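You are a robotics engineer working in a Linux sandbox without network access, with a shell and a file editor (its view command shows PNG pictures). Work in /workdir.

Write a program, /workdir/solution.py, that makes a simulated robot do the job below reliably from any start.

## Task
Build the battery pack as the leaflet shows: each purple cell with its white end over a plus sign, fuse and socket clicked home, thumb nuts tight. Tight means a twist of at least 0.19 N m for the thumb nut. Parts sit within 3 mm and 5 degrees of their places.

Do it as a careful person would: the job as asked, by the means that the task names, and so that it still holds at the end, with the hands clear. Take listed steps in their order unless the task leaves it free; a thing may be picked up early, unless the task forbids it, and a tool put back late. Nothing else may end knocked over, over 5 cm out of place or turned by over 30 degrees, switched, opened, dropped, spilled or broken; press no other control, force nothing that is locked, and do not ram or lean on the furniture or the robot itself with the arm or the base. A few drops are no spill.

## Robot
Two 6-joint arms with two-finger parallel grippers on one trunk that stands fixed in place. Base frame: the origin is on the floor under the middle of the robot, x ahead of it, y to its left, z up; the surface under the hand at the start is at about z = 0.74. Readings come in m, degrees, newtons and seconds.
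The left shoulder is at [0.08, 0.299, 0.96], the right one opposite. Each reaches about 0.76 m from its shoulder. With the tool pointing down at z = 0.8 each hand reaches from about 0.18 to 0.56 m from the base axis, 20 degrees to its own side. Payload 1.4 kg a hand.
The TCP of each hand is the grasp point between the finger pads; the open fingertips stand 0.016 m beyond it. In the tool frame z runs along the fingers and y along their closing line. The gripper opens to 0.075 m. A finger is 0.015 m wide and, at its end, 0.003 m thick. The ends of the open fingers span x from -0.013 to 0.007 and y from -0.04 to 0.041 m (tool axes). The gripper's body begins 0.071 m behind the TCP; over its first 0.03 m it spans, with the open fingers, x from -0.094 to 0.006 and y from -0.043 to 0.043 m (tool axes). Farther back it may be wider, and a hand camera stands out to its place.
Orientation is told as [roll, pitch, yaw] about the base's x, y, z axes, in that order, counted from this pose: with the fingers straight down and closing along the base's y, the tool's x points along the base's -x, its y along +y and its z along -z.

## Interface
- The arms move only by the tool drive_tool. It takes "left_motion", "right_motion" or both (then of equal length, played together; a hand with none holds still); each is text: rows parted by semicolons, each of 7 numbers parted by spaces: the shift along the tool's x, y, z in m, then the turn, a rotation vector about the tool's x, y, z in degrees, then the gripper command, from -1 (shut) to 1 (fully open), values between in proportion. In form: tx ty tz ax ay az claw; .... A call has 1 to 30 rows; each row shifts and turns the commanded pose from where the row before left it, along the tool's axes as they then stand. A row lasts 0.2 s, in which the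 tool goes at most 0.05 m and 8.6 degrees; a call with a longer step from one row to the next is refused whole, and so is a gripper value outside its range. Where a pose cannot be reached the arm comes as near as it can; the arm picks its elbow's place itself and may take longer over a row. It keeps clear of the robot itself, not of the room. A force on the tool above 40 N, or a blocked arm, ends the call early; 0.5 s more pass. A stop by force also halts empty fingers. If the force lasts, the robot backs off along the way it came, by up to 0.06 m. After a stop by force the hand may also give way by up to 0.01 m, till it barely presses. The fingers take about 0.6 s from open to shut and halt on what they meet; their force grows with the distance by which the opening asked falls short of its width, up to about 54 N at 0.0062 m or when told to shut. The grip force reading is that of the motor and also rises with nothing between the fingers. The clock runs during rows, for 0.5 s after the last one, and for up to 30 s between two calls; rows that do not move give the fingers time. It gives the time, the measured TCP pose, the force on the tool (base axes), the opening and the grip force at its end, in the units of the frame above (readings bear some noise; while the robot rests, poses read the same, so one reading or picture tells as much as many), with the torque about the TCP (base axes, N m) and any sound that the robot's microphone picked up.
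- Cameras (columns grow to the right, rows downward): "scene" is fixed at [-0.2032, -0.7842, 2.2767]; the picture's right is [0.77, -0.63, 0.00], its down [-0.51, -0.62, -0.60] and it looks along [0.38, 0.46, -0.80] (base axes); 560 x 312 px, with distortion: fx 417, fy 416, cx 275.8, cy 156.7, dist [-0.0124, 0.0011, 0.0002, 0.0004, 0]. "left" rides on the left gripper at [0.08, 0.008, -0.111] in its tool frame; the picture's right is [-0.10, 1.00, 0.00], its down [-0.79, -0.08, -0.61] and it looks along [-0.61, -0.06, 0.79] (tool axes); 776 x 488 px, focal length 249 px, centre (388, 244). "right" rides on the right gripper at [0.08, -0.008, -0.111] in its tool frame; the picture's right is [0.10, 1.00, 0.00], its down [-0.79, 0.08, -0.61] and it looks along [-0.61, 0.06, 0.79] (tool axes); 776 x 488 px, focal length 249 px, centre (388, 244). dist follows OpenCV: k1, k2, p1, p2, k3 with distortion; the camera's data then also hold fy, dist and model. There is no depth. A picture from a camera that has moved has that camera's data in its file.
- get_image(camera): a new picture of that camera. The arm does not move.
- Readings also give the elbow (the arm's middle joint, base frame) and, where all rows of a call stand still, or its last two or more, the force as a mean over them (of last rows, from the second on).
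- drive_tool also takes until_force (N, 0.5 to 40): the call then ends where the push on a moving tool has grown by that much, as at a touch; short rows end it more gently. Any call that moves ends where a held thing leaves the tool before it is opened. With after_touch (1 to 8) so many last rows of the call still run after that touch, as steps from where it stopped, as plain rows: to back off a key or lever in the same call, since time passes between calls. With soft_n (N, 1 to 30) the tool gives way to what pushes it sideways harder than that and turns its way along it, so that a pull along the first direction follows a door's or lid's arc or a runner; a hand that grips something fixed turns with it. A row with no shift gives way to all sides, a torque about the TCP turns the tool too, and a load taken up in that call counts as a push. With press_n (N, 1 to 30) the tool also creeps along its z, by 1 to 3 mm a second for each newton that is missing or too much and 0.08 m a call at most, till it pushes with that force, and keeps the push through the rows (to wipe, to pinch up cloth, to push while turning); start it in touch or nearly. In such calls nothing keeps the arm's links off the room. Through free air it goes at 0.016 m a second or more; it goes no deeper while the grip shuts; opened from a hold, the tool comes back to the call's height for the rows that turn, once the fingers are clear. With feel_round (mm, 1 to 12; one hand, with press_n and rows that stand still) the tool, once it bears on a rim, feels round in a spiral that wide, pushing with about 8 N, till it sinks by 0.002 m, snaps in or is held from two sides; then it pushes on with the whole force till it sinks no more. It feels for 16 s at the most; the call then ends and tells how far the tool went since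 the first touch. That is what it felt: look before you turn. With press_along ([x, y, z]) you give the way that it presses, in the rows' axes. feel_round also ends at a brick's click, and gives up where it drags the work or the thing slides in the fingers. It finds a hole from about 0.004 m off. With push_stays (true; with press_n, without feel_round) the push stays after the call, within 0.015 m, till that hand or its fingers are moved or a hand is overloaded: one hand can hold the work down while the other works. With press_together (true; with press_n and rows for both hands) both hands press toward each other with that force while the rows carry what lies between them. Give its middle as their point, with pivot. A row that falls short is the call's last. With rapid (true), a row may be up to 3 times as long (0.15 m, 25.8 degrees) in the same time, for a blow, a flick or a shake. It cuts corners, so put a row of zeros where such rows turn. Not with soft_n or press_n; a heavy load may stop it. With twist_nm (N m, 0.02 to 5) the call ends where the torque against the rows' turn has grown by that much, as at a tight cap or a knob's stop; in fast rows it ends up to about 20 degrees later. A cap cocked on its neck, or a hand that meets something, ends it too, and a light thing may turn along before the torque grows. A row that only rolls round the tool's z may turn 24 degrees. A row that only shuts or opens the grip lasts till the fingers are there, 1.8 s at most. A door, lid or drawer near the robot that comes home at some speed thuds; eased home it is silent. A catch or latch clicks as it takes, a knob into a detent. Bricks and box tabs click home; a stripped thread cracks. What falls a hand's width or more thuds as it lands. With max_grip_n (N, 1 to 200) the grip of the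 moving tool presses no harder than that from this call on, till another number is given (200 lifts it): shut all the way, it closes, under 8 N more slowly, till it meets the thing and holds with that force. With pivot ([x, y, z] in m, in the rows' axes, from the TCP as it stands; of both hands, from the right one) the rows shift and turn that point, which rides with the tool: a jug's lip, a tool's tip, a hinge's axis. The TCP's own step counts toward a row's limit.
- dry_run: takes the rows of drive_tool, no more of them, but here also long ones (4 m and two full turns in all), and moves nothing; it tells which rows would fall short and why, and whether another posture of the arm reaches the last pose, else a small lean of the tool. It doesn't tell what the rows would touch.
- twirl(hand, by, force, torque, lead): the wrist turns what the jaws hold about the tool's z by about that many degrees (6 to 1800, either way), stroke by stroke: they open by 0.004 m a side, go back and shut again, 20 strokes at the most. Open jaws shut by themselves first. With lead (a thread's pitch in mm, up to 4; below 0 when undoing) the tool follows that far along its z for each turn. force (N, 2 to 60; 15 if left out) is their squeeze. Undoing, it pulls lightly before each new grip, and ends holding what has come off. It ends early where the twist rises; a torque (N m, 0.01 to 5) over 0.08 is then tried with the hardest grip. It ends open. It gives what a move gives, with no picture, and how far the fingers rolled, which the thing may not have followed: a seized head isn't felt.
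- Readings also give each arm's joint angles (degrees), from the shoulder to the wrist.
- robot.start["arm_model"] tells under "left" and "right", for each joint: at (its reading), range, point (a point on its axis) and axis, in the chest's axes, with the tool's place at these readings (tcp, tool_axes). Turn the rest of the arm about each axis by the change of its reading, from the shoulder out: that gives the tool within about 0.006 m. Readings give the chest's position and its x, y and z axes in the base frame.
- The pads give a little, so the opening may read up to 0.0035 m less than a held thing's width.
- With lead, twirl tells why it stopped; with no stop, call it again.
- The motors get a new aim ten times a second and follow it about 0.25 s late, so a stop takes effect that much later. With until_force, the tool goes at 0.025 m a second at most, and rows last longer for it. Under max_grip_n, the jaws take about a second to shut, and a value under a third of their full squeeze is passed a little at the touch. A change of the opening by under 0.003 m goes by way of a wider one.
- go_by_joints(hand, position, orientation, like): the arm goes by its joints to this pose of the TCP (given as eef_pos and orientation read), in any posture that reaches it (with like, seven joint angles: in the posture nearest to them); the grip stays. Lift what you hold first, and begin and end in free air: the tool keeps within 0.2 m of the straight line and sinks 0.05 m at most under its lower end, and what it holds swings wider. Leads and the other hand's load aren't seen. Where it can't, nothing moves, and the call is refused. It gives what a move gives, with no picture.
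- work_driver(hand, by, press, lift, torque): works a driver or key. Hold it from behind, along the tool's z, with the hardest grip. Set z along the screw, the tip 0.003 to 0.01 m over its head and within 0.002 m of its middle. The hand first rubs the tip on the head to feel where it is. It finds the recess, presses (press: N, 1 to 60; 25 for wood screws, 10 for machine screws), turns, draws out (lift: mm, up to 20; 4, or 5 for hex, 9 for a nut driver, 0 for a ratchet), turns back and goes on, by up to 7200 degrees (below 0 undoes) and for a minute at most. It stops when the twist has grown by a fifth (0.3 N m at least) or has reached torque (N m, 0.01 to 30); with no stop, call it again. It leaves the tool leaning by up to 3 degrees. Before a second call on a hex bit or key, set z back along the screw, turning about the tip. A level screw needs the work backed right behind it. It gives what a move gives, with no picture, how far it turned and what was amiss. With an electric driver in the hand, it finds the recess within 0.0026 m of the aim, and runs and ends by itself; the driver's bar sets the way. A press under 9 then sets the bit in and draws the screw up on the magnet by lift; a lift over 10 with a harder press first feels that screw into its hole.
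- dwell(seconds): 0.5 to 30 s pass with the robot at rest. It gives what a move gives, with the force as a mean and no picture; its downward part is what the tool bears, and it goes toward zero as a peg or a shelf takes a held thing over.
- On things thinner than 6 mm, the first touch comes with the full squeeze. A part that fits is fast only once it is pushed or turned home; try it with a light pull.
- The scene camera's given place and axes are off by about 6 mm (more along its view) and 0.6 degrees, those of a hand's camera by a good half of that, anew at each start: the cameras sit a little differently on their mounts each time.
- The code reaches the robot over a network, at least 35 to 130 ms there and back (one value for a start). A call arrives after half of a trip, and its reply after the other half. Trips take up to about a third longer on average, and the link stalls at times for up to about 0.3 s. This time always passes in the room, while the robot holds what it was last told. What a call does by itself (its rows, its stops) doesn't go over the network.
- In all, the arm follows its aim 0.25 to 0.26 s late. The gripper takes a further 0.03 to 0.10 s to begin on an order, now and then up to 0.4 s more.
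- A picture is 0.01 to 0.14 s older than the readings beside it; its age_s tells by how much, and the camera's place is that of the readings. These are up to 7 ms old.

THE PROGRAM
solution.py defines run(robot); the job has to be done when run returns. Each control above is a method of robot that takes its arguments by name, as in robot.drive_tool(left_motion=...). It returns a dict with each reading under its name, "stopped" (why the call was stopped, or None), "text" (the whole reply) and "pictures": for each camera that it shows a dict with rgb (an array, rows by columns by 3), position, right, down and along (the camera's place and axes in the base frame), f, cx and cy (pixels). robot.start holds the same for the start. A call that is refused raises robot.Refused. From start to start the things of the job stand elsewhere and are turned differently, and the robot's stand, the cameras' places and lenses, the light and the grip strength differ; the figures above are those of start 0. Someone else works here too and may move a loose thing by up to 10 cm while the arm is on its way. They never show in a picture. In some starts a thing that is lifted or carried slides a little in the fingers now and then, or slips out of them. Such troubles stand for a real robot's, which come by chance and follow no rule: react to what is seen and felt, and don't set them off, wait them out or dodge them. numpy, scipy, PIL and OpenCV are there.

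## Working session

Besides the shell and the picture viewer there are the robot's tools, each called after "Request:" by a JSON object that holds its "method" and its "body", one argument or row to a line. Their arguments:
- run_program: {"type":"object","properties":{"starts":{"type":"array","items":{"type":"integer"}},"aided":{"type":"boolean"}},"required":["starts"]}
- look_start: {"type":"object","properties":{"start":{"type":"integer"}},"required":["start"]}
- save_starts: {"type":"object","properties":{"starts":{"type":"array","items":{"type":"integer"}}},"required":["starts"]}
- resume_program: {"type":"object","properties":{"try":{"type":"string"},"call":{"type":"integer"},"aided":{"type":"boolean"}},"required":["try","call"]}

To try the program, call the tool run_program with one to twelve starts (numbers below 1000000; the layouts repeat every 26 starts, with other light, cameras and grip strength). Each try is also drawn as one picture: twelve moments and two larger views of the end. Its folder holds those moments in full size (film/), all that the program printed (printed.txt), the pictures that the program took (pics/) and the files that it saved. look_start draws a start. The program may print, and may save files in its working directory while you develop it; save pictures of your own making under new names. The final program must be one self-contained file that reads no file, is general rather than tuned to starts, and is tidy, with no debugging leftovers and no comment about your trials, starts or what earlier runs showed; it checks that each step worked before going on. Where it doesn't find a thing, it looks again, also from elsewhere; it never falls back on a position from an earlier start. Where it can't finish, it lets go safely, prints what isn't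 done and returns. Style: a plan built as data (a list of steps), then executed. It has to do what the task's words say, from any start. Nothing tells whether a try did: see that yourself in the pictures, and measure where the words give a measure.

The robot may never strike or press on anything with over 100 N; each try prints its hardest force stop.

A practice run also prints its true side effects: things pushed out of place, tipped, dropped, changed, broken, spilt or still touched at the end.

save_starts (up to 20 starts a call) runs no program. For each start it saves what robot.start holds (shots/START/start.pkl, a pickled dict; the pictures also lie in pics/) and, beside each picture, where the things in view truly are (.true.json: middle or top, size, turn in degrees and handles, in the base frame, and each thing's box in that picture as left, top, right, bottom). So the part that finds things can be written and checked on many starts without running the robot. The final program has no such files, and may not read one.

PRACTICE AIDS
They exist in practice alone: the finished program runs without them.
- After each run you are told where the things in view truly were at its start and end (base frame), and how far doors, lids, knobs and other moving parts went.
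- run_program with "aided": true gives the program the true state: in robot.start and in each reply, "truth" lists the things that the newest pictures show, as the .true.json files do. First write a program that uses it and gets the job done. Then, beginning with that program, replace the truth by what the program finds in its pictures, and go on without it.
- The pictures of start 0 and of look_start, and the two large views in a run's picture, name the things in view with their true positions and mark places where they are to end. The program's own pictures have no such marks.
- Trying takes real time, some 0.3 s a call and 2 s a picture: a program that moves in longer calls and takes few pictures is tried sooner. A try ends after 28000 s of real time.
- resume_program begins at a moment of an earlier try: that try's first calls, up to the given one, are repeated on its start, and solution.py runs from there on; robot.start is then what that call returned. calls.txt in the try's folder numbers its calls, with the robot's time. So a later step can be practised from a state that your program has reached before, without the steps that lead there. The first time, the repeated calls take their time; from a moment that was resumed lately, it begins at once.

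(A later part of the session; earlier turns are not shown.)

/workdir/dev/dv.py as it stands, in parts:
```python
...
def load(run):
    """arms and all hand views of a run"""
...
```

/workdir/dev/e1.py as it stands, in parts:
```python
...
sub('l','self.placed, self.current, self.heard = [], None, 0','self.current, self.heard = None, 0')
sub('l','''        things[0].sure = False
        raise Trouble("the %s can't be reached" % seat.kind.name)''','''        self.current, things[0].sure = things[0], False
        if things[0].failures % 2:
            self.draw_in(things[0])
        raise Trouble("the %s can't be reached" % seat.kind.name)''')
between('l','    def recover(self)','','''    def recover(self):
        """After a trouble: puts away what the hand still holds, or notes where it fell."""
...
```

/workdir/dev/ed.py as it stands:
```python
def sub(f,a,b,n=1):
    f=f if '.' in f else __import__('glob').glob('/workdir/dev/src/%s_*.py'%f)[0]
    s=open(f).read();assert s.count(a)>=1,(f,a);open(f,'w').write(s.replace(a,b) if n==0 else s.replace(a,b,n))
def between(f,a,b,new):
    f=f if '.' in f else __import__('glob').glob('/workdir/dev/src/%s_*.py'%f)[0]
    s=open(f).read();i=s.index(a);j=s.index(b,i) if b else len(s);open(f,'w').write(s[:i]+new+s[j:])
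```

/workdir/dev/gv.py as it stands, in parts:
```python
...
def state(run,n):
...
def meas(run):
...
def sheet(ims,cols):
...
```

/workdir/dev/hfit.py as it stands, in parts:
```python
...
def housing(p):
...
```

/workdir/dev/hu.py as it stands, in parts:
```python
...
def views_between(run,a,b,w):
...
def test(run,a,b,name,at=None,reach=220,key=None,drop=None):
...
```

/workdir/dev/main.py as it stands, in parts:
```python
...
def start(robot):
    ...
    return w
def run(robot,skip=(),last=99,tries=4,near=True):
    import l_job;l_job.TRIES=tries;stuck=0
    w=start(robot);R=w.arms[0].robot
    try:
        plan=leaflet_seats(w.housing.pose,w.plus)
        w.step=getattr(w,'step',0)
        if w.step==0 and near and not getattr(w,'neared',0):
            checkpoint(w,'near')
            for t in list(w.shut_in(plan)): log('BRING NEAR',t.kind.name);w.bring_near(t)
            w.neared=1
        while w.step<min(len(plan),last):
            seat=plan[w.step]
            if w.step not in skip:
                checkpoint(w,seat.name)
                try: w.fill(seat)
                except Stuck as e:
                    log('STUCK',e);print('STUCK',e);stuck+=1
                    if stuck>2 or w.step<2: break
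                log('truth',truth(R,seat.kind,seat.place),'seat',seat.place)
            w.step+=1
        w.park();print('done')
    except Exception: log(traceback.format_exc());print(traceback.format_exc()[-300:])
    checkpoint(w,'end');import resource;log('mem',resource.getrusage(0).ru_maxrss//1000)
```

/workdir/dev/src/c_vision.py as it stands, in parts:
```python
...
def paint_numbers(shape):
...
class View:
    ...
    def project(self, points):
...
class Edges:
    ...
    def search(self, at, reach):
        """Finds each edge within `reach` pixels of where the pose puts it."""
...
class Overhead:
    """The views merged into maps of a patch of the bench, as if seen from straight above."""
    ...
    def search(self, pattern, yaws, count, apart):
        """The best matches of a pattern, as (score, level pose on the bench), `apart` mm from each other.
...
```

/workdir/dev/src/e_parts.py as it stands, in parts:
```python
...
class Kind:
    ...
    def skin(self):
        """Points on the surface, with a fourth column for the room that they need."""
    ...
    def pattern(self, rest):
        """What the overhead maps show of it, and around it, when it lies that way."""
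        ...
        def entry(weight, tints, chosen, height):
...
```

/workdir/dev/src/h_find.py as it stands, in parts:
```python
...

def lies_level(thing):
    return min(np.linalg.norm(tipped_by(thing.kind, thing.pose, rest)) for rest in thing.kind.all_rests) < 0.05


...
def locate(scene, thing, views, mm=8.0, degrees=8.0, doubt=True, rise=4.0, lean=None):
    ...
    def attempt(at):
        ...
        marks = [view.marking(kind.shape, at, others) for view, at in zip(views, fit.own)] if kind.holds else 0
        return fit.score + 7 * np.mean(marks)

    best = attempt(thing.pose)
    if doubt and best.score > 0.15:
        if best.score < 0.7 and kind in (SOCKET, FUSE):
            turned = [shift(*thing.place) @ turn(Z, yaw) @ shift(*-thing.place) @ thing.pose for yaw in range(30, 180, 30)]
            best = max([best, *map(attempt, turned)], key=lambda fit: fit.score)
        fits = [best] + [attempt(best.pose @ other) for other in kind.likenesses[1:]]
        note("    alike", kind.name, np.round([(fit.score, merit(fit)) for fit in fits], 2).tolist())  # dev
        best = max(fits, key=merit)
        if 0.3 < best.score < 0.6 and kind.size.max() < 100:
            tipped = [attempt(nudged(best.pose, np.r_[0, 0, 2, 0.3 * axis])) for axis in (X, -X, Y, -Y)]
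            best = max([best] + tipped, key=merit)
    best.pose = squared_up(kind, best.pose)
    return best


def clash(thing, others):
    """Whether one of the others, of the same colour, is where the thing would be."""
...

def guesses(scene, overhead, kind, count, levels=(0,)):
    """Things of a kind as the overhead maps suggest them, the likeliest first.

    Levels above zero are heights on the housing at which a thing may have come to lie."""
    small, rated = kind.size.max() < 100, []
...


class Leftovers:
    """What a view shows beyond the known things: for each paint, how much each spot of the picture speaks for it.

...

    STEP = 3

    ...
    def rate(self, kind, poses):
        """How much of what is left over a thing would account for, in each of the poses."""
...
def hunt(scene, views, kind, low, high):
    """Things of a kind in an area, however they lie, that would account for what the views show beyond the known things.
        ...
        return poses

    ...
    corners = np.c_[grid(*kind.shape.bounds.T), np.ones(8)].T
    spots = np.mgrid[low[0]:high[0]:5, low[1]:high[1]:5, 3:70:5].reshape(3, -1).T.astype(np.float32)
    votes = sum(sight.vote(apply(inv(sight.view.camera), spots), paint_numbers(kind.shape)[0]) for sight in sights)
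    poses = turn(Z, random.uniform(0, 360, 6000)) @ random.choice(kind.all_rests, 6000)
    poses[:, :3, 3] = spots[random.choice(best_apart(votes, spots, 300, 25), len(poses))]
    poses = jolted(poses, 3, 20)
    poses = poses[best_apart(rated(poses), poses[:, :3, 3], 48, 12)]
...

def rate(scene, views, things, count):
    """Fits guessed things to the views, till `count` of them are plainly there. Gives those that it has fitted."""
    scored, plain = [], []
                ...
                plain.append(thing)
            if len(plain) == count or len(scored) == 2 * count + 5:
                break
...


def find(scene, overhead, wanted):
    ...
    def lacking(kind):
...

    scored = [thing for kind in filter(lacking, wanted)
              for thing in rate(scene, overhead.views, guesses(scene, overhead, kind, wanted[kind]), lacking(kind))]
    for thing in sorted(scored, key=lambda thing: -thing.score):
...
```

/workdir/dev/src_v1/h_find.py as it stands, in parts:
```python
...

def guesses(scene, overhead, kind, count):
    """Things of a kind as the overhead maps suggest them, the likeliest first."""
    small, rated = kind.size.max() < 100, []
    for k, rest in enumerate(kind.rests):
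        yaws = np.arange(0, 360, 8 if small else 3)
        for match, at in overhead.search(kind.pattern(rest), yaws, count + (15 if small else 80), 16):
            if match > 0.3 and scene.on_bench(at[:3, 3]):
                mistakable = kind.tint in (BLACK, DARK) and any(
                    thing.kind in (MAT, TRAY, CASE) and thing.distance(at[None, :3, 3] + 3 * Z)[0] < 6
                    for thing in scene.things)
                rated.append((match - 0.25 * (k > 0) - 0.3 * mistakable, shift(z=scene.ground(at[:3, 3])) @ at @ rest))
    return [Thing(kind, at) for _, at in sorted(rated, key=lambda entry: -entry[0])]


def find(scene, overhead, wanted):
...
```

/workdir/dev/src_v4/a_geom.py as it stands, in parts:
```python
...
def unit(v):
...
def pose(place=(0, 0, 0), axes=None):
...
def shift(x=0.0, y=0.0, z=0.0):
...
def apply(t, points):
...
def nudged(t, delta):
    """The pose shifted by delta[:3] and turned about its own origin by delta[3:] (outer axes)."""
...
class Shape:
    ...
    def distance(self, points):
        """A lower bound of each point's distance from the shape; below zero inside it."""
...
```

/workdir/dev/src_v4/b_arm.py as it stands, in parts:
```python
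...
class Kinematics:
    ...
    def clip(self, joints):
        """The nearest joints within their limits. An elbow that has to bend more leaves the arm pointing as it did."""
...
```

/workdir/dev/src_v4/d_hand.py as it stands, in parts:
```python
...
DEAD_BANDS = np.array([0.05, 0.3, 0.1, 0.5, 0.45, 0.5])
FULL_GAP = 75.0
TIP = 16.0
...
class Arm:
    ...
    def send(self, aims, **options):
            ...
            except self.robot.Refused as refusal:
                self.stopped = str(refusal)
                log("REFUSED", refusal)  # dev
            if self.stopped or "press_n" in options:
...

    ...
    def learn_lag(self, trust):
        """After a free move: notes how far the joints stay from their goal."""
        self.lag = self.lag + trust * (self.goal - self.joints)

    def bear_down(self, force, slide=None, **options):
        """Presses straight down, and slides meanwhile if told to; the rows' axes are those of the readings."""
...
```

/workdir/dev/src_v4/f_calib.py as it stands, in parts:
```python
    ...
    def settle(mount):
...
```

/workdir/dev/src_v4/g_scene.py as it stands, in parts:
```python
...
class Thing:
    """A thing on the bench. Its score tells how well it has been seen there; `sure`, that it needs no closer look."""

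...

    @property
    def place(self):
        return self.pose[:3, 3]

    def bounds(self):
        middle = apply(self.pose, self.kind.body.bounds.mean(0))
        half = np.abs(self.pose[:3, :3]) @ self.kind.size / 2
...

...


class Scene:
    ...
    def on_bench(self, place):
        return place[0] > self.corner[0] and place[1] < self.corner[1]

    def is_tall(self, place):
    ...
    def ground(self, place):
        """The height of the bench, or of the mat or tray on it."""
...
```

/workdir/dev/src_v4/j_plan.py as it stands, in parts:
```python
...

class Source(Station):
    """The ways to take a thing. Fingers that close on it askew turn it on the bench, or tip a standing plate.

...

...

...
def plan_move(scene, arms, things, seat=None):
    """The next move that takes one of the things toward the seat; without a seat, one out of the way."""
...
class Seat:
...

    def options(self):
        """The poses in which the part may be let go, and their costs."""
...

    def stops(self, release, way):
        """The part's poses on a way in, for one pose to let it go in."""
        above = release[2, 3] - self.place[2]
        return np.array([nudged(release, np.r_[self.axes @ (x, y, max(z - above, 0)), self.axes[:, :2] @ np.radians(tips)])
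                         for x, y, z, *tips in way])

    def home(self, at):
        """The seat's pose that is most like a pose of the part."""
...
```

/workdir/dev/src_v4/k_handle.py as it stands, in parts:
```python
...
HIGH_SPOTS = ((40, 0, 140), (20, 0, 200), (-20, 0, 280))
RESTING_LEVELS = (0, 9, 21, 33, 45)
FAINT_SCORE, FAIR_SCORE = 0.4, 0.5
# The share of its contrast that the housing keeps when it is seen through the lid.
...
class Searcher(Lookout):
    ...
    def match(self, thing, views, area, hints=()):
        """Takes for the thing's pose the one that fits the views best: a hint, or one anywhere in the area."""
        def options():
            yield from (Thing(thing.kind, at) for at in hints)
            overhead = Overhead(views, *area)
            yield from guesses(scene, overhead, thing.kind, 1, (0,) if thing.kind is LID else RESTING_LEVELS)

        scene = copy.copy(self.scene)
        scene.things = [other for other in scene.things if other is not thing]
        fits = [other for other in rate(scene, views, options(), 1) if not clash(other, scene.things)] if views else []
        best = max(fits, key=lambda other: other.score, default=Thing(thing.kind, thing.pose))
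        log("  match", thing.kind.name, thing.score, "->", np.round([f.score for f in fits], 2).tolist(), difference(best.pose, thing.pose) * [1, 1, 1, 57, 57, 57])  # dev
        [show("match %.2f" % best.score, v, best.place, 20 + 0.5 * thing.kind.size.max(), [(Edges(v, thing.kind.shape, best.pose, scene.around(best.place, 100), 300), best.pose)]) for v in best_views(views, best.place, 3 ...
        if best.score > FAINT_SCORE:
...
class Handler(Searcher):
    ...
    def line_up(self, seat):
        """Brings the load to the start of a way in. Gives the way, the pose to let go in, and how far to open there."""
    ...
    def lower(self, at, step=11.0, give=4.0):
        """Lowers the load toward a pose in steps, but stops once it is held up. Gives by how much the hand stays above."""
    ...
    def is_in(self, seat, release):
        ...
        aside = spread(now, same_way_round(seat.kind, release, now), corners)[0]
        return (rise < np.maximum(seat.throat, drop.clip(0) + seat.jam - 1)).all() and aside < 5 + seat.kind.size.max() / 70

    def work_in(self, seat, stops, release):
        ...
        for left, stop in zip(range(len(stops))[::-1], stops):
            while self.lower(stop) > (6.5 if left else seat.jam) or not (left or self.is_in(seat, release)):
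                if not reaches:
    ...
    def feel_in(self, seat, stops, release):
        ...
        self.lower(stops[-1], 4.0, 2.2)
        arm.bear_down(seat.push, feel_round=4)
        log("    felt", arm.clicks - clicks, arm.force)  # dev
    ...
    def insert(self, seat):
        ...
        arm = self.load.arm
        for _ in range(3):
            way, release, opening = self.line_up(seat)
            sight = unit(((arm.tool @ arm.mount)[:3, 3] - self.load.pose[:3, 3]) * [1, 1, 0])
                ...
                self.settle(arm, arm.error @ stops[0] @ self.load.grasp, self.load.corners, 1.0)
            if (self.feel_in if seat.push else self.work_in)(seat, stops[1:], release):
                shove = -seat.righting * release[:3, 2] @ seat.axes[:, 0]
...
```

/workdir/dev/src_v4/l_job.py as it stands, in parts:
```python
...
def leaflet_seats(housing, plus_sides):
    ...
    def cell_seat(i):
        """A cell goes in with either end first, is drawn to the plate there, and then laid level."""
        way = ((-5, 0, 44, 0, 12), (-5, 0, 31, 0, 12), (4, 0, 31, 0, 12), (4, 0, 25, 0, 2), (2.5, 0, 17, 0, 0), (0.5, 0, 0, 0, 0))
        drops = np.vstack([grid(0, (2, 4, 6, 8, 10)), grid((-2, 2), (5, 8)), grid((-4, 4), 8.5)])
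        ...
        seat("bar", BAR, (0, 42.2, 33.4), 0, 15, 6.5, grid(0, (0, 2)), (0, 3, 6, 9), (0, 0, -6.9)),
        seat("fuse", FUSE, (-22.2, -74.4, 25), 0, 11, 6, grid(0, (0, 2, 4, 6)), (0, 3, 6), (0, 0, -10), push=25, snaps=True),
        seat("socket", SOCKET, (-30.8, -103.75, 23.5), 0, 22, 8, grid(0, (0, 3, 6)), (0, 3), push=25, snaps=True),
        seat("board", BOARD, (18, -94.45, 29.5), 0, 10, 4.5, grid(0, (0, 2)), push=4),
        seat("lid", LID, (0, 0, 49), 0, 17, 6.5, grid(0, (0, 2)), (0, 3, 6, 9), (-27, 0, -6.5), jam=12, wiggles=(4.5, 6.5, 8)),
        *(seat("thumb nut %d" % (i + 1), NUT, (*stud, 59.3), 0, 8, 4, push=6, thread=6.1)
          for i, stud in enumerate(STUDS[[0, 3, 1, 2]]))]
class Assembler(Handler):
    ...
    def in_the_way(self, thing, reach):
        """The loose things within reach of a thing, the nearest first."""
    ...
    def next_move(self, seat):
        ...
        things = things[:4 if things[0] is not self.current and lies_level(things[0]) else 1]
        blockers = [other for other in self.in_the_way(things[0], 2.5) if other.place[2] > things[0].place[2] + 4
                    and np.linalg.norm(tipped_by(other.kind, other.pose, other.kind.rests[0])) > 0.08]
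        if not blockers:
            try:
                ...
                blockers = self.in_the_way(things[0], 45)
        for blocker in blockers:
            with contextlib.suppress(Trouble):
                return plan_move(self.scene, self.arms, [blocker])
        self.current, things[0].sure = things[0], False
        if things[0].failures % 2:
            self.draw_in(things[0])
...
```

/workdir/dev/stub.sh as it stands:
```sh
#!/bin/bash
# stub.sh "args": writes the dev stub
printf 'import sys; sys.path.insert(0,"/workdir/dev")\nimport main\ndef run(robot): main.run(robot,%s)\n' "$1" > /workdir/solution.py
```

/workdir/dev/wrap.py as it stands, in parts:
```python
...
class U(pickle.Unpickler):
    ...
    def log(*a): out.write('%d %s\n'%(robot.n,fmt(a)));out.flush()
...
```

```bash
cd /workdir/dev; cat > me3.py <<'E'
from gv import *
import re
rows=[]
for d in sorted(sum([glob.glob('/workdir/runs/%s*'%a) for a in sys.argv[1:]],[])):
    if not os.path.exists(d+'/meas.pkl'): continue
    O=[[float(x) for x in re.findall(r'-?\d+\.?\d*',l.split('truth')[1])] for l in open(d+'/log.txt') if ' truth (' in l]
    if len(O)<4: continue
    O=np.array([np.array(o[:3])-o[-3:] for o in O]);O=O[np.abs(O).max(1)<18];off=np.median(O,0)*[1,1,0]
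    for m in meas(d):
        if not m['truth'] or 'nut' in m['name']: continue
        t=m['truth'][0]-off;H=m['H'];now=(H@m['now'])[:3,3];tk=(H@m['taken'])[:3,3];raw=(m['err']@H@m['taken'])[:3,3];ft=(H@m['fit'])[:3,3]
        if np.abs(now-t).max()<12 and t[2]>38: rows.append((d[-7:],m['name'].split()[0],m['side'],now-t,tk-t,raw-t,ft-t))
A=lambda k,R:np.array([r[k] for r in R])
rms=lambda a:np.sqrt((a**2).mean(0))
for name in ('blue','red','cell','bar','fuse','socket','board','lid'):
    R=[r for r in rows if r[1]==name];e=A(4,R)-A(5,R)
    print('%-6s'%name,len(R),'now',A(3,R).mean(0),rms(A(3,R)),'taken',rms(A(4,R)),'raw',A(5,R).mean(0),rms(A(5,R)),'half',rms(A(5,R)+e/2),'fit',A(6,R).mean(0),rms(A(6,R)))
E
python me3.py 031 033 030
```

```text
blue   17 now [0.9 0.  0.6] [1.1 1.4 1.3] taken [1.1 1.4 1.9] raw [-0.5  1.1 -0.6] [1.8 2.4 2.2] half [1.2 1.7 1.9] fit [1.9 0.1 1.6] [2.2 2.2 1.9]
red    29 now [-0.2 -1.5  1.1] [0.8 3.5 2.1] taken [0.7 1.5 1.8] raw [-1.  -0.3 -0.2] [1.2 2.  1.8] half [0.7 1.6 1.8] fit [ 1.1 -0.7  1.8] [1.7 3.4 2.6]
cell   187 now [ 0.2 -0.1 -0.2] [1.5 0.8 1. ] taken [1.6 0.8 1.2] raw [ 0.3 -0.2 -0.4] [1.7 1.8 1.3] half [1.6 1.1 1.2] fit [-0.4  0.1  0.2] [2.  1.9 1.1]
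bar    44 now [0.1 0.5 2.3] [1.9 1.9 3.3] taken [1.9 1.8 3.4] raw [-0.1  0.4  1.2] [1.8 1.9 2.1] half [1.7 1.7 2.6] fit [0.4 0.8 3.6] [2.5 2.7 5. ]
fuse   57 now [-1.  -1.2 -0.7] [1.6 1.6 2. ] taken [1.6 1.7 2.4] raw [-1.3 -0.2 -0.8] [1.8 1.7 3.2] half [1.6 1.6 2.7] fit [-0.7 -1.2  0. ] [1.9 2.2 1.2]
socket 57 now [ 0.3 -0.8 -0. ] [1.4 1.3 1. ] taken [1.5 1.4 1.1] raw [ 0.2 -1.4 -1. ] [2.  2.  1.5] half [1.7 1.6 1.2] fit [0.9 0.2 0.3] [2.9 2.9 3.2]
board  34 now [-0.9 -0.9  0.7] [1.7 1.2 1.3] taken [1.9 1.4 1.2] raw [-1.2 -1.6 -0. ] [2.3 2.2 1.4] half [2.  1.7 1.2] fit [-1.  -1.   1.8] [1.8 2.3 2.3]
lid    94 now [-0.2 -0.4  0.5] [1.5 2.  1.6] taken [1.5 1.9 1.9] raw [-0.4 -0.4  1.1] [1.1 1.7 1.8] half [1.1 1.6 1.7] fit [ 0.  -0.9  0.6] [2.5 3.1 2.8]
```

```bash
cd /workdir/dev; cat > e.py <<'E'
from ed import *
# lag
sub('d','''        self.lag = self.lag + trust * (self.goal - self.joints)''','''        if np.abs(self.goal - self.joints).max() < 1.5 * MOST_LAG:
            self.lag = np.clip(self.lag + trust * (self.goal - self.joints), -MOST_LAG, MOST_LAG)''')
sub('d','''FULL_GAP = 75.0''','''MOST_LAG = 1.6
FULL_GAP = 75.0''')
sub('d','''                self.stopped = str(refusal)
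''','''                self.stopped, self.lag = str(refusal), np.zeros(6)
''')
# finding
between('h','def guesses(','class Leftovers','''def guesses(scene, overhead, kind, count):
    """Things of a kind that lie level on the bench, as the overhead maps suggest them; the likeliest first."""
    small, rated = kind.size.max() < 100, []
    for k, rest in enumerate(kind.rests):
        for match, at in overhead.search(kind.pattern(rest), np.arange(0, 360, 8 if small else 3), count + (15 if small else 80), 16):
            if match > 0.3 and scene.on_bench(at[:3, 3]):
                mistakable = kind.tint in (BLACK, DARK) and any(
                    thing.kind in (MAT, TRAY, CASE) and thing.distance(at[None, :3, 3] + 3 * Z)[0] < 6 for thing in scene.things)
                rated.append((match - 0.25 * (k > 0) - 0.3 * mistakable - 0.3 * scene.is_tall(at[:3, 3]),
                              shift(z=scene.ground(at[:3, 3])) @ at @ rest))
    return [Thing(kind, at) for _, at in sorted(rated, key=lambda entry: -entry[0])]


''')
sub('h','''            if len(plain) == count or len(scored) == 2 * count + 5:''','''            if len(plain) == count or len(scored) == most:''')
sub('h','''def rate(scene, views, things, count):
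    """Fits guessed things to the views, till `count` of them are plainly there. Gives those that it has fitted."""''','''def rate(scene, views, things, count, most):
    """Fits at most so many guessed things to the views, till `count` of them are plainly there. Gives the fitted ones."""''')
sub('h','''    scored = [thing for kind in filter(lacking, wanted)
              for thing in rate(scene, overhead.views, guesses(scene, overhead, kind, wanted[kind]), lacking(kind))]''','''    scored = [thing for kind in filter(lacking, wanted) for thing in rate(
        scene, overhead.views, guesses(scene, overhead, kind, wanted[kind]), lacking(kind), 2 * lacking(kind) + 5)]''')
sub('h','''    spots = np.mgrid[low[0]:high[0]:5, low[1]:high[1]:5, 3:70:5].reshape(3, -1).T.astype(np.float32)
''','''    spots = np.mgrid[low[0]:high[0]:5, low[1]:high[1]:5, 3:70:5].reshape(3, -1).T.astype(np.float32)
    spots = spots[scene.on_bench(spots) & ~scene.is_tall(spots)]
    if not len(spots):
        return
''')
sub('g','''        return place[0] > self.corner[0] and place[1] < self.corner[1]''','''        return (place[..., 0] > self.corner[0]) & (place[..., 1] < self.corner[1])''')
sub('h','''        fits = [best] + [attempt(best.pose @ other) for other in kind.likenesses[1:]]
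''','''        if best.score < 0.7 and kind.holds and kind.size.max() > 100:
            best = max([best, *(attempt(best.pose @ shift(y=along)) for along in (-18, 18))], key=lambda fit: fit.score)
        fits = [best] + [attempt(best.pose @ other) for other in kind.likenesses[1:]]
''')
sub('k','RESTING_LEVELS = (0, 9, 21, 33, 45)\n','')
between('k','''        def options():
            yield from (Thing(thing.kind, at)''','''        best = max(fits, key=lambda other: other.score, default''','''        def options():
            yield from (Thing(thing.kind, at) for at in hints)
            level = guesses(scene, Overhead(views, *area), thing.kind, 1)
            yield from level[:2]
            yield from itertools.islice(hunt(scene, views, thing.kind, *area), 5)
            yield from level[2:]

        scene = copy.copy(self.scene)
        scene.things = [other for other in scene.things if other is not thing]
        fits = [other for other in rate(scene, views, options(), 1, 10) if not clash(other, scene.things)] if views else []
''')
# inserting
sub('j','''    def options(self):''','''    @property
    def lenience(self):
        """After failures, a part may seem so much higher than it should; the pictures may be off."""
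        return 1.5 * min(len(self.failed), 2)

    def options(self):''')
between('j','    def stops(self, release, way):','    def home(self, at):','''    def stops(self, release, way):
        """The part's poses on a way in, for one pose to let it go in. A way that has failed swings wider."""
        above, swing = release[2, 3] - self.place[2], 1.45 if way in self.failed else 1.0
        return np.array([nudged(release, np.r_[self.axes @ (swing * x, swing * y, max(z - above, 0)), self.axes[:, :2] @ np.radians(tips)])
                         for x, y, z, *tips in way])

''')
sub('k','''(rise < np.maximum(seat.throat, drop.clip(0) + seat.jam - 1)).all() and aside''','''(rise < np.maximum(seat.throat, drop.clip(0) + seat.jam - 1) + seat.lenience).all() and aside''')
sub('k','''(6.5 if left else seat.jam) or not''','''(6.5 if left else seat.jam) + seat.lenience or not''')
sub('k','''        arm.bear_down(seat.push, feel_round=4)''','''        arm.bear_down(seat.push, feel_round=min(4 + 2 * len(seat.failed), 9))''')
between('k','''        for _ in range(3):
            way, release, opening = self.line_up(seat)''','''            if (self.feel_in if seat.push''','''        for _ in range(4 if seat.push else 3):
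            way, release, opening = self.line_up(seat)
            stops = seat.stops(release, way)
            if way is seat.ways[-1]:
                sight = unit(((arm.tool @ arm.mount)[:3, 3] - self.load.pose[:3, 3]) * [1, 1, 0])
                stops = shift(*sight * (0, 0, 2.5, -2.5)[seat.failed.count(way) % 4]) @ stops
                self.settle(arm, arm.error @ stops[0] @ self.load.grasp, self.load.corners, 0.7 + seat.kind.size.max() / 300)
''')
sub('l','''way = ((-5, 0, 44, 0, 12), (-5, 0, 31, 0, 12), (4, 0, 31, 0, 12), (4, 0, 25, 0, 2), (2.5, 0, 17, 0, 0), (0.5, 0, 0, 0, 0))''',
'''way = ((-5.5, 0, 44, 0, 12), (-5.5, 0, 31, 0, 12), (5, 0, 31, 0, 12), (5, 0, 25, 0, 2), (3, 0, 17, 0, 0), (0.5, 0, 0, 0, 0))''')
sub('l','(*stud, 59.3), 0, 8, 4, push','(*stud, 59.3), 0, 8, 5.5, push')
sub('l','(-22.2, -74.4, 25)','(-22.2, -74, 25)')
sub('l','(-30.8, -103.75, 23.5)','(-30.8, -103.4, 23.5)')
sub('j','''        """After failures, a part may seem so much higher than it should; the pictures may be off."""
        return 1.5 * min(len(self.failed), 2)''','''        """After failures, a part that is lowered may seem so much higher than it should; the pictures may be off."""
        return 0.0 if self.push else 1.5 * min(len(self.failed), 2)''')
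between('l','''        blockers = [other for other in self.in_the_way(things[0], 2.5)''','''        if not blockers:''','''        blockers = [other for other in self.in_the_way(things[0], 12) if lies_on(self.scene, other, things[0])]
''')
sub('l','''        for blocker in blockers:
            with contextlib.suppress(Trouble):
                return plan_move(self.scene, self.arms, [blocker])
        self.current, things[0].sure = things[0], False
''','''        things[0].sure = False
        for blocker in blockers:
            with contextlib.suppress(Trouble):
                return plan_move(self.scene, self.arms, [blocker])
        self.current = things[0]
''')
sub('j','''class Source(Station):''','''def lies_on(scene, upper, lower):
    """Whether a thing may lie or lean on another one that is near it."""
    gap = apply(upper.pose, upper.kind.body.corners)[:, 2].min() - scene.ground(upper.place)
    above = upper.distance(apply(shift(z=10) @ lower.pose, lower.kind.skin[:, :3])).min()
    below = upper.distance(apply(shift(z=-10) @ lower.pose, lower.kind.skin[:, :3])).min()
    return upper.place[2] > lower.place[2] + 4 and (gap > 8 or not lies_level(upper)) and above < below + 1


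class Source(Station):''')
E
python e.py; grep -n "rate(\|guesses(" src/*.py | grep -v "def \|enumerate"; sed -n 111,142p src/i_survey.py
```

```text
src/h_find.py:155:        return sum(sight.rate(kind, poses) for sight in sights) - sunk / 100
src/h_find.py:213:    scored = [thing for kind in filter(lacking, wanted) for thing in rate(
src/h_find.py:214:        scene, overhead.views, guesses(scene, overhead, kind, wanted[kind]), lacking(kind), 2 * lacking(kind) + 5)]
src/k_handle.py:158:            level = guesses(scene, Overhead(views, *area), thing.kind, 1)
src/k_handle.py:165:        fits = [other for other in rate(scene, views, options(), 1, 10) if not clash(other, scene.things)] if views else []
    def survey(self):
        """Calibrates the arms and finds all things. Gives the side of the plus sign in each of the cells' places."""
        views, mounts = zip(*map(self.first_look, self.arms))
        views = sum(views, [])
        sightings = self.first_sightings(views)
        first = sightings[0][1].pose
        calibration = Calibration(self.arms, dict(zip(self.arms, mounts)),
                                  shift(*first[:2, 3], JIG_LIFT) @ turn(Z, heading(first[:3, 0])))
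        for view, fit in sightings:
            calibration.add(view, fit)
        calibration.take(views)
        self.housing = Thing(CASE, calibration.housing)
        self.scene.things.append(self.housing)
        self.scene.chart(views, TALLEST_PART)
        self.area = (self.scene.corner[0] - 40, WHOLE_BENCH[0][1]), (self.housing.place[0] + 190, self.scene.corner[1] + 40)
        for arm in self.arms[::-1]:
            views += self.circle_housing(arm, [view.joints for view in views if view.arm is arm])
        calibration.take(views)
        self.housing.pose = calibration.housing
        log("H", self.housing.place, heading(self.housing.pose[:3, 0]), [(len(calibration.sightings[a]), np.sqrt((calibration.misses(a) ** 2).mean()).round(2), round(a.sharpness, 2)) for a in self.arms])  # dev
        overhead = Overhead(views, *self.area)
        for wanted in INVENTORY * 2:
            find(self.scene, overhead, wanted)
        self.scene.things += [Thing(RACK, thing.pose) for thing in self.scene.things
                              if thing.kind in (RED_PLATE, BLUE_PLATE) and thing.place[2] > 18]
        self.scene.chart(views, 0)
        log("found", len(self.scene.things), " ".join("%s%.2f" % (t.kind.name[:3], t.score) for t in self.scene.things))  # dev
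        self.views = views  # dev
        dark = overhead.share((BLACK, DARK), 12)
        marks = apply(self.housing.pose, grid((22, 26, -22, -26), CELL_YS, 0)).reshape(2, 2, -1, 3)
        log("marks", dark[overhead.cells(marks)].mean(1).round(2).tolist())  # dev
        return np.where(np.subtract(*dark[overhead.cells(marks)].mean(1)) > 0, 1, -1)
```

```bash
cd /workdir/dev; cat > e.py <<'E'
from ed import *
between('j','def lies_on(','class Source(Station):','''def lies_on(scene, upper, lower):
    """Whether a thing may lie or lean on another one that is near it."""
    def propped(thing):
        gap = apply(thing.pose, thing.kind.body.corners)[:, 2].min() - scene.ground(thing.place)
        return gap > 8 or not lies_level(thing, 0.09)

    return propped(upper) and (upper.place[2] > lower.place[2] + 4 or not propped(lower))


''')
sub('h','''def lies_level(thing):''','''def lies_level(thing, within=0.05):''')
sub('h','''for rest in thing.kind.all_rests) < 0.05''','''for rest in thing.kind.all_rests) < within''')
sub('main.py','''def run(robot,skip=(),last=99,tries=4,near=True):
    import l_job;l_job.TRIES=tries;stuck=0
    w=start(robot);R=w.arms[0].robot
''','''def dropper(w,steps,seed):
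    """practice only: lets the load fall once in each of these steps, somewhere on its first long carry"""
    rnd=np.random.default_rng(seed);plain=Arm.send;todo=set(steps)
    def send(arm,aims,**o):
        if not(w.load and w.step in todo and len(aims)>9 and not o): return plain(arm,aims,**o)
        todo.discard(w.step);k=int(rnd.uniform(.25,1)*(len(aims)-2));keep=arm.opening
        claw=lambda v:np.clip(2*v/FULL_GAP-1,-1,1)
        if not plain(arm,aims[:k]): return False
        arm.opening=min(w.load.width+14,75);plain(arm,aims[k:k+2]);arm.opening=0;plain(arm,[arm.aim]*3)
        arm.goal,arm.aim,arm.drag,arm.astray,arm.stopped=arm.joints,arm.aim,np.zeros(6),True,'PRACTICE DROP'
        log('DROPPED',w.load.thing.kind.name,'at',w.load.pose[:3,3].round(),'housing',w.housing.place.round());return False
    Arm.send=send
def run(robot,skip=(),last=99,tries=4,near=True,drops=(),seed=0):
    import l_job;l_job.TRIES=tries;stuck=0
    w=start(robot);R=w.arms[0].robot;w.step=getattr(w,'step',0)
    if drops: dropper(w,drops,seed+int(robot.start['clock']*10+1e4*robot.start['left_eef_pos'][0]))
''')
E
python e.py; python -c "import main"; python build.py /tmp/s.py; ./stub.sh "tries=6,last=16,drops=(0,1,2,5,8,10,11,12,13,14,15)"
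```

```text
2915 lines; longest 140
```

Request:
{"method": "run_program", "body": {
  "starts": [15,19,20,21],
  "aided": true
}}

```text
start 15: the program ran to its end; ended at 685 s after 367 calls; force stops 0; side effects: none; picture: runs/034_start15/film.png
truly, at the start (base frame, m): battery cell middle [0.339, 0.348, 0.749], turned 148.0 degrees; battery cell middle [0.373, 0.243, 0.753], turned -90.0 degrees; battery cell middle [0.373, 0.201, 0.753], turned -90.0 degrees; battery cell middle [0.409, 0.13, 0.753], turned -139.0 degrees; battery cell middle [0.302, 0.305, 0.754], turned -6.0 degrees; battery cell middle [0.293, 0.243, 0.753], turned -90.0 degrees; battery cell middle [0.293, 0.201, 0.753], turned -90.0 degrees; battery cell middle [0.261, 0.115, 0.749], turned 60.0 degrees; contact plate middle [0.522, 0.19, 0.761], turned -73.0 degrees; contact plate middle [0.564, 0.202, 0.761], turned -73.0 degrees; control board middle [0.529, -0.489, 0.754], turned 88.0 degrees; hold-down bar middle [0.292, -0.361, 0.747], turned 111.0 degrees; pack lid middle [0.286, -0.089, 0.759], turned -97.0 degrees; fuse middle [0.452, -0.256, 0.761], turned -90.0 degrees; output socket middle [0.451, -0.486, 0.762], turned -98.0 degrees; thumb nut middle [0.382, -0.199, 0.747], turned -179.0 degrees
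truly, at the end (base frame, m): battery cell middle [0.339, 0.348, 0.749], turned 148.0 degrees; battery cell middle [0.373, 0.243, 0.753], turned -90.0 degrees; battery cell middle [0.373, 0.201, 0.753], turned -90.0 degrees; battery cell middle [0.409, 0.13, 0.753], turned -139.0 degrees; battery cell middle [0.302, 0.305, 0.754], turned -6.0 degrees; battery cell middle [0.293, 0.243, 0.753], turned -90.0 degrees; battery cell middle [0.293, 0.201, 0.753], turned -90.0 degrees; battery cell middle [0.261, 0.115, 0.749], turned 60.0 degrees; contact plate middle [0.524, 0.19, 0.761], turned -73.0 degrees; contact plate middle [0.537, 0.054, 0.755], turned -75.0 degrees; control board middle [0.529, -0.489, 0.754], turned 88.0 degrees; hold-down bar middle [0.292, -0.361, 0.747], turned 111.0 degrees; pack lid middle [0.286, -0.089, 0.759], turned -97.0 degrees; fuse middle [0.452, -0.256, 0.761], turned -90.0 degrees; output socket middle [0.451, -0.486, 0.762], turned -98.0 degrees; thumb nut middle [0.382, -0.199, 0.747], turned -179.0 degrees
blue plate: the left arm was stopped on its way: PRACTICE DROP
blue plate: the blue plate is not to be found
blue plate: the blue plate is not to be found
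blue plate: the blue plate is not to be found
blue plate: the blue plate is not to be found
blue plate: the blue plate is not to be found
STUCK the blue plate could not be put in
done

start 19: the program ran to its end; ended at 469 s after 240 calls; force stops 0; side effects: none; picture: runs/034_start19/film.png
truly, at the start (base frame, m): battery cell middle [0.386, 0.27, 0.753], turned -94.0 degrees; battery cell middle [0.383, 0.228, 0.753], turned -94.0 degrees; battery cell middle [0.38, 0.186, 0.753], turned -94.0 degrees; battery cell middle [0.569, -0.042, 0.749], turned 70.0 degrees; battery cell middle [0.254, 0.33, 0.749], turned 73.0 degrees; battery cell middle [0.303, 0.234, 0.753], turned -94.0 degrees; battery cell middle [0.3, 0.192, 0.753], turned -94.0 degrees; battery cell middle [0.328, 0.092, 0.749], turned -112.0 degrees; contact plate middle [0.554, 0.23, 0.761], turned -91.0 degrees; contact plate middle [0.598, 0.23, 0.761], turned -91.0 degrees; control board middle [0.344, -0.366, 0.76], turned -38.0 degrees; hold-down bar middle [0.328, -0.416, 0.747], turned 100.0 degrees; pack lid middle [0.287, -0.073, 0.759], turned 94.0 degrees; fuse middle [0.483, -0.298, 0.75], turned 149.0 degrees; output socket middle [0.575, -0.479, 0.748], turned -90.0 degrees; thumb nut middle [0.618, -0.521, 0.747], turned 160.0 degrees
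truly, at the end (base frame, m): battery cell middle [0.569, -0.042, 0.749], turned 70.0 degrees; battery cell middle [0.254, 0.33, 0.749], turned 73.0 degrees; battery cell middle [0.303, 0.234, 0.753], turned -94.0 degrees; contact plate middle [0.525, 0.125, 0.743], turned -17.0 degrees; contact plate middle [0.505, -0.043, 0.766], turned -90.0 degrees; control board middle [0.344, -0.366, 0.76], turned -38.0 degrees; hold-down bar middle [0.328, -0.416, 0.747], turned 100.0 degrees; pack lid middle [0.287, -0.073, 0.759], turned 94.0 degrees; fuse middle [0.483, -0.298, 0.75], turned 149.0 degrees; output socket middle [0.575, -0.479, 0.748], turned -90.0 degrees; thumb nut middle [0.618, -0.521, 0.747], turned 160.0 degrees; thumb nut middle [0.526, -0.427, 0.753], turned 8.0 degrees; thumb nut middle [0.446, -0.3, 0.753], turned -36.0 degrees; thumb nut middle [0.418, -0.512, 0.747], turned 30.0 degrees; black test lead middle [0.308, -0.607, 0.742]; black plug middle [0.426, -0.551, 0.746], turned -90.0 degrees
blue plate: the left arm was stopped on its way: PRACTICE DROP
red plate: the left arm was stopped on its way: PRACTICE DROP
red plate: no grasp takes the red plate to its place
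red plate: no grasp takes the red plate to its place
red plate: no grasp takes the red plate to its place
red plate: no grasp takes the red plate to its place
red plate: no grasp takes the red plate to its place
STUCK the red plate could not be put in
done

start 20: the program ran to its end; ended at 2410 s after 1162 calls; force stops 0; side effects: none; picture: runs/034_start20/film.png
truly, at the start (base frame, m): battery cell middle [0.336, 0.321, 0.753], turned -97.0 degrees; battery cell middle [0.331, 0.28, 0.753], turned -97.0 degrees; battery cell middle [0.326, 0.238, 0.753], turned -97.0 degrees; battery cell middle [0.38, 0.172, 0.752], turned -23.0 degrees; battery cell middle [0.256, 0.331, 0.753], turned -97.0 degrees; battery cell middle [0.251, 0.289, 0.753], turned -97.0 degrees; battery cell middle [0.247, 0.247, 0.753], turned -97.0 degrees; battery cell middle [0.242, 0.206, 0.753], turned -97.0 degrees; contact plate middle [0.482, 0.265, 0.761], turned -91.0 degrees; contact plate middle [0.526, 0.264, 0.761], turned -91.0 degrees; control board middle [0.182, -0.366, 0.75], turned 14.0 degrees; hold-down bar middle [0.228, -0.319, 0.747], turned -88.0 degrees; pack lid middle [0.243, -0.034, 0.759], turned -109.0 degrees; fuse middle [0.579, -0.34, 0.744], turned -18.0 degrees; output socket middle [0.462, -0.389, 0.762], turned -31.0 degrees; thumb nut middle [0.366, -0.235, 0.75], turned 40.0 degrees
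truly, at the end (base frame, m): battery cell middle [0.42, 0.041, 0.759], turned 90.0 degrees; battery cell middle [0.418, -0.047, 0.759], turned -90.0 degrees; battery cell middle [0.418, -0.069, 0.759], turned 90.0 degrees; battery cell middle [0.419, 0.085, 0.759], turned -90.0 degrees; battery cell middle [0.418, -0.003, 0.759], turned -90.0 degrees; battery cell middle [0.419, 0.018, 0.759], turned -90.0 degrees; battery cell middle [0.42, -0.026, 0.759], turned -90.0 degrees; battery cell middle [0.419, 0.062, 0.759], turned -90.0 degrees; contact plate middle [0.382, 0.007, 0.766], turned 90.0 degrees; contact plate middle [0.455, 0.008, 0.766], turned -90.0 degrees; control board middle [0.436, -0.126, 0.772], turned -90.0 degrees; hold-down bar middle [0.418, 0.009, 0.776], turned 90.0 degrees; pack lid middle [0.418, -0.033, 0.798], turned -90.0 degrees; fuse middle [0.396, -0.107, 0.767], turned 90.0 degrees; output socket middle [0.386, -0.136, 0.766], turned -90.0 degrees; thumb nut middle [0.427, -0.13, 0.806], turned 63.0 degrees
blue plate: the left arm was stopped on its way: PRACTICE DROP
blue plate: the fingers did not get hold of the blue plate
red plate: the left arm was stopped on its way: PRACTICE DROP
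cell 1: the left arm was stopped on its way: PRACTICE DROP
cell 7: the left arm was stopped on its way: PRACTICE DROP
cell 4: the left arm was stopped on its way: PRACTICE DROP
cell 4: the cell is not in the fingers
bar: the right arm was stopped on its way: out of reach
bar: the right arm was stopped on its way: PRACTICE DROP
fuse: the right arm was stopped on its way: PRACTICE DROP
socket: the right arm was stopped on its way: PRACTICE DROP
board: the right arm was stopped on its way: PRACTICE DROP
lid: the right arm was stopped on its way: PRACTICE DROP
thumb nut 1: the nut is not where it was
thumb nut 1: the fingers don't get round the nut
thumb nut 1: the nut is not where it was
thumb nut 1: the nut is not where it was
thumb nut 1: the right arm was stopped on its way: PRACTICE DROP
thumb nut 1: no finger gets at the nut
STUCK the thumb nut 1 could not be put in
done

start 21: the program crashed; ended at 12 s after 9 calls; force stops 0; side effects: none; picture: runs/034_start21/film.png
truly, at the start (base frame, m): battery cell middle [0.297, 0.298, 0.753], turned -86.0 degrees; battery cell middle [0.3, 0.256, 0.753], turned -86.0 degrees; battery cell middle [0.303, 0.214, 0.753], turned -86.0 degrees; battery cell middle [0.329, 0.167, 0.756], turned -53.0 degrees; battery cell middle [0.218, 0.293, 0.753], turned -86.0 degrees; battery cell middle [0.22, 0.251, 0.753], turned -86.0 degrees; battery cell middle [0.201, 0.204, 0.755], turned 104.0 degrees; battery cell middle [0.226, 0.167, 0.753], turned -86.0 degrees; contact plate middle [0.549, 0.247, 0.761], turned -115.0 degrees; contact plate middle [0.589, 0.229, 0.761], turned -115.0 degrees; control board middle [0.311, -0.359, 0.753], turned 68.0 degrees; hold-down bar middle [0.209, -0.329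, 0.747], turned -67.0 degrees; pack lid middle [0.252, -0.051, 0.759], turned -79.0 degrees; fuse middle [0.451, -0.405, 0.762], turned -90.0 degrees; output socket middle [0.461, -0.453, 0.762], turned 174.0 degrees; thumb nut middle [0.568, -0.466, 0.747], turned -29.0 degrees
truly, at the end (base frame, m): battery cell middle [0.297, 0.298, 0.753], turned -86.0 degrees; battery cell middle [0.3, 0.256, 0.753], turned -86.0 degrees; battery cell middle [0.303, 0.214, 0.753], turned -86.0 degrees; battery cell middle [0.329, 0.167, 0.756], turned -53.0 degrees; battery cell middle [0.218, 0.293, 0.753], turned -86.0 degrees; battery cell middle [0.22, 0.251, 0.753], turned -86.0 degrees; battery cell middle [0.201, 0.204, 0.755], turned 104.0 degrees; battery cell middle [0.226, 0.167, 0.753], turned -86.0 degrees; contact plate middle [0.549, 0.247, 0.761], turned -115.0 degrees; contact plate middle [0.589, 0.229, 0.761], turned -115.0 degrees; control board middle [0.311, -0.359, 0.753], turned 68.0 degrees; hold-down bar middle [0.209, -0.329, 0.747], turned -67.0 degrees; pack lid middle [0.252, -0.051, 0.759], turned -79.0 degrees; fuse middle [0.451, -0.405, 0.762], turned -90.0 degrees; output socket middle [0.461, -0.453, 0.762], turned 174.0 degrees; thumb nut middle [0.568, -0.466, 0.747], turned -29.0 degrees
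Traceback (most recent call last):
  File "solution.py", line 3, in run
    def run(robot): main.run(robot,tries=6,last=16,drops=(0,1,2,5,8,10,11,12,13,14,15))
                    ~~~~~~~~^^^^^^^^^^^^^^^^^^^^^^^^^^^^^^^^^^^^^^^^^^^^^^^^^^^^^^^^^^^
  File "/workdir/dev/main.py", line 40, in run
    w=start(robot);R=w.arms[0].robot;w.step=getattr(w,'step',0)
  File "/workdir/dev/main.py", line 18, in start
    if not path: w=Assembler(robot);w.plus=w.survey();w.views=None;log('plus',w.plus);return w
                                           ~~~~~~~~^^
  File "/workdir/dev/src/i_survey.py", line 113, in survey
    views, mounts = zip(*map(self.first_look, self.arms))
                    ~~~^^^^^^^^^^^^^^^^^^^^^^^^^^^^^^^^^^
  File "/workdir/dev/src/i_survey.py", line 72, in first_look
    views = self.sweep(arm, NEAR_ROWS)
  File "/workdir/dev/src/i_survey.py", line 66, in sweep
    self.go(arm, joints[easy.argmax()], (75, 50, 25, 8)[len(views) % 4], hand_points(FULL_GAP))
    ~~~~~~~^^^^^^^^^^^^^^^^^^^^^^^^^^^^^^^^^^^^^^^^^^^^^^^^^^^^^^^^^^^^^^^^^^^^^^^^^^^^^^^^^^^^
  File "/workdir/dev/src/i_survey.py", line 47, in go
    raise Trouble("the %s arm was stopped on its way: %s" % (arm.side, arm.stopped))
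d_hand.Trouble: the left arm was stopped on its way: out of reach
```

```bash
cd /workdir/dev; W=260 ./lg.sh 034_start21 0 20 2; for r in 034_start15 034_start19; do echo $r; W=150 ./lg.sh $r 100 260 1 | head -24; done; W=260 ./lg.sh 034_start20 0 2000 1 | grep -B1 -A1 "out of reach" | head
```

```text
9 TEXT out of reach | ['left hand out of reach, approached as far as the arm can: row 5 (row 5: the arm would meet the other arm; short by 0.018 m and 1.0 degrees)']
034_start15
103 DROPPED blue plate at [519 11 158] housing [468 -84 2]
103 TROUBLE the left arm was stopped on its way: PRACTICE DROP
116 match blue plate 0.00 -> [0.15, 0.12, 0.13, 0.16, 0.14, 0.1, 0.12, 0.09, 0.11, 0.05] [-21.2 -49.2 -2.9 0.4 10.9 0.5]
165 match blue plate 0.16 -> [0.14, 0.12, 0.02, 0.14, 0.09, 0.22, 0.12, 0.15, 0.13, 0.11] [-263.1 -754.6 44.6 31.3 26.1 19.3]
165 TROUBLE the blue plate is not to be found
212 match blue plate 0.00 -> [0.26, 0.1, 0.0, 0.01, 0.0, 0.01, 0.06, 0.31, 0.08, 0.16] [18.7 76.9 -5.8 7.2 -0.1 -165.8]
212 TROUBLE the blue plate is not to be found
034_start19
105 DROPPED blue plate at [572 102 97] housing [472 -79 2]
105 TROUBLE the left arm was stopped on its way: PRACTICE DROP
118 match blue plate 0.00 -> [0.82] [12.5 49.4 4.2 2.8 -1 0.7]
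124 match blue plate 0.82 -> [0.78] [0.7 -0.4 0.4 0 -0.5 0 ]
124 plan first 1.00 last 1.06 direct 3.43
124 move blue plate [585 151 21] left w 5.20 open 19.20 skew -7 cost 1.87 joints [-11 61 42 65 20 74] direct
137 line-up 1.59 2.15 release [-0.8 0 2.1 0 -3 0 ] 13.20
146 inserted 1.29 2.28 [1.2 3.1 -1.1 0 0 0.1]
150 seat 0.47 0.50 miss 0.53 0.41 [0.5 0 0.4 0 0 0 ]
157 seat 0.68 0.75 miss 1.04 0.92 [0.3 -0.2 0.8 0 -1.6 -0.2]
157 truth (([505., -43., 26]), -90.0, 0) seat [507.7 -37.7 25.6]
157 ===== red plate t 230 cpu 41
165 match red plate 0.74 -> [0.79] [-1.5 -0.6 -0.5 -0.2 0.2 -0.2]
165 plan first 0.03 last 0.86 direct 1.09
165 move red plate [553 237 20] left w 5.20 open 19.20 skew 0 cost 0.03 joints [-6 61 43 75 10 80] direct
176 DROPPED red plate at [497 41 84] housing [472 -79 2]
176 TROUBLE the left arm was stopped on its way: PRACTICE DROP
189 match red plate 0.00 -> [0.29, 0.33, 0.72] [40.6 74.9 -10.7 101 19.8 -124.6]
195 match red plate 0.72 -> [0.81] [-0.2 0.2 -0.7 -0.4 0.7 0 ]
195 plan first 3.13 last 0.86 direct inf
195 relay 78.11 then left inf usable 318
195 move red plate [537 116 7] left w 32.00 open 37.00 skew 0.00 cost 2.28 joints [-15 72 26 78 28 45] [485 205 3]
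211 plan first 0.86 last 0.86 direct inf
211 relay 75.64 then left inf usable 610
661 move bar [237 -320 7] right w 20 open 34.00 skew 0.00 cost 0.03 joints [-20 11 141 30 0 65] direct
662 TEXT out of reach | ["right hand out of reach, approached as far as the arm can: row 15 (row 15: the arm would meet the robot's body; short by 0.003 m and 0.0 degrees)"]
662 TROUBLE the right arm was stopped on its way: out of reach
662 plan first 0.44 last 0.03 direct 0.61
```

```bash
cd /workdir/dev; cat > hu1.py <<'E'
from hu import *
a_geom.HOOKS['note']=lambda *a:print(*a) if 'hunt' in a[0] else 0
run='034_start15';ims=test(run,105,116,'blue plate',at=(537,54));w=state(run,105);V=views_between(run,105,116,w)
w.scene.things=[t for t in w.scene.things if t.kind is not BLUE_PLATE];ims=[];p=np.array([540,58,15.])
for v in V:
    s=Leftovers(v,w.scene.things);c=v.project(p);im=v.rgb[...,::-1].copy()
    vo=cv2.resize(s.votes[paint_numbers(BLUE_PLATE.shape)[0]][1:-1,1:-1],(776,488),interpolation=0)
    g=np.repeat(((vo+1)*127).astype(np.uint8)[...,None],3,2);h=90
    ims+=[cv2.resize(cv2.getRectSubPix(x,(2*h,2*h),tuple(map(float,c))),(320,320)) for x in (im,g)];print(v.camera[:3,3].round())
sheet(ims[::2]+ims[1::2],5)
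E
python hu1.py
```

```text
034_start15 blue plate truth (array([537.,  54.,  15.]), -75.0, 126) 5 views
   hunt [0.0, 0.0, 0.0, 0.0, 0.0]Traceback (most recent call last):
  File "/workdir/dev/hu1.py", line 3, in <module>
    run='034_start15';ims=test(run,105,116,'blue plate',at=(537,54));w=state(run,105);V=views_between(run,105,116,w)
                          ~~~~^^^^^^^^^^^^^^^^^^^^^^^^^^^^^^^^^^^^^^
  File "/workdir/dev/hu.py", line 20, in test
    t1=time.process_time()-t0;p=th.pose;best=best_views(V,th.place,5);fit=locate(sc,th,best)
                                                                          ~~~~~~^^^^^^^^^^^^
  File "/workdir/dev/src/h_find.py", line 65, in locate
    best = attempt(thing.pose)
  File "/workdir/dev/src/h_find.py", line 53, in attempt
    fit = Fit(views, kind.shape, at, prior, others, (4.5, 3, 1.5), 160 if len(views) > 2 else 300, 1.6 * mm)
  File "/workdir/dev/src/c_vision.py", line 278, in __init__
    gaps = difference(np.array(own), at)[..., None]
           ~~~~~~~~~~^^^^^^^^^^^^^^^^^^^
  File "/workdir/dev/src/a_geom.py", line 70, in difference
    return np.concatenate([to[..., :3, 3] - start[..., :3, 3], rotvec(to @ inv(start))], -1)
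                           ~~^^^^^^^^^^^^
IndexError: too many indices for array: array is 1-dimensional, but 2 were indexed
```

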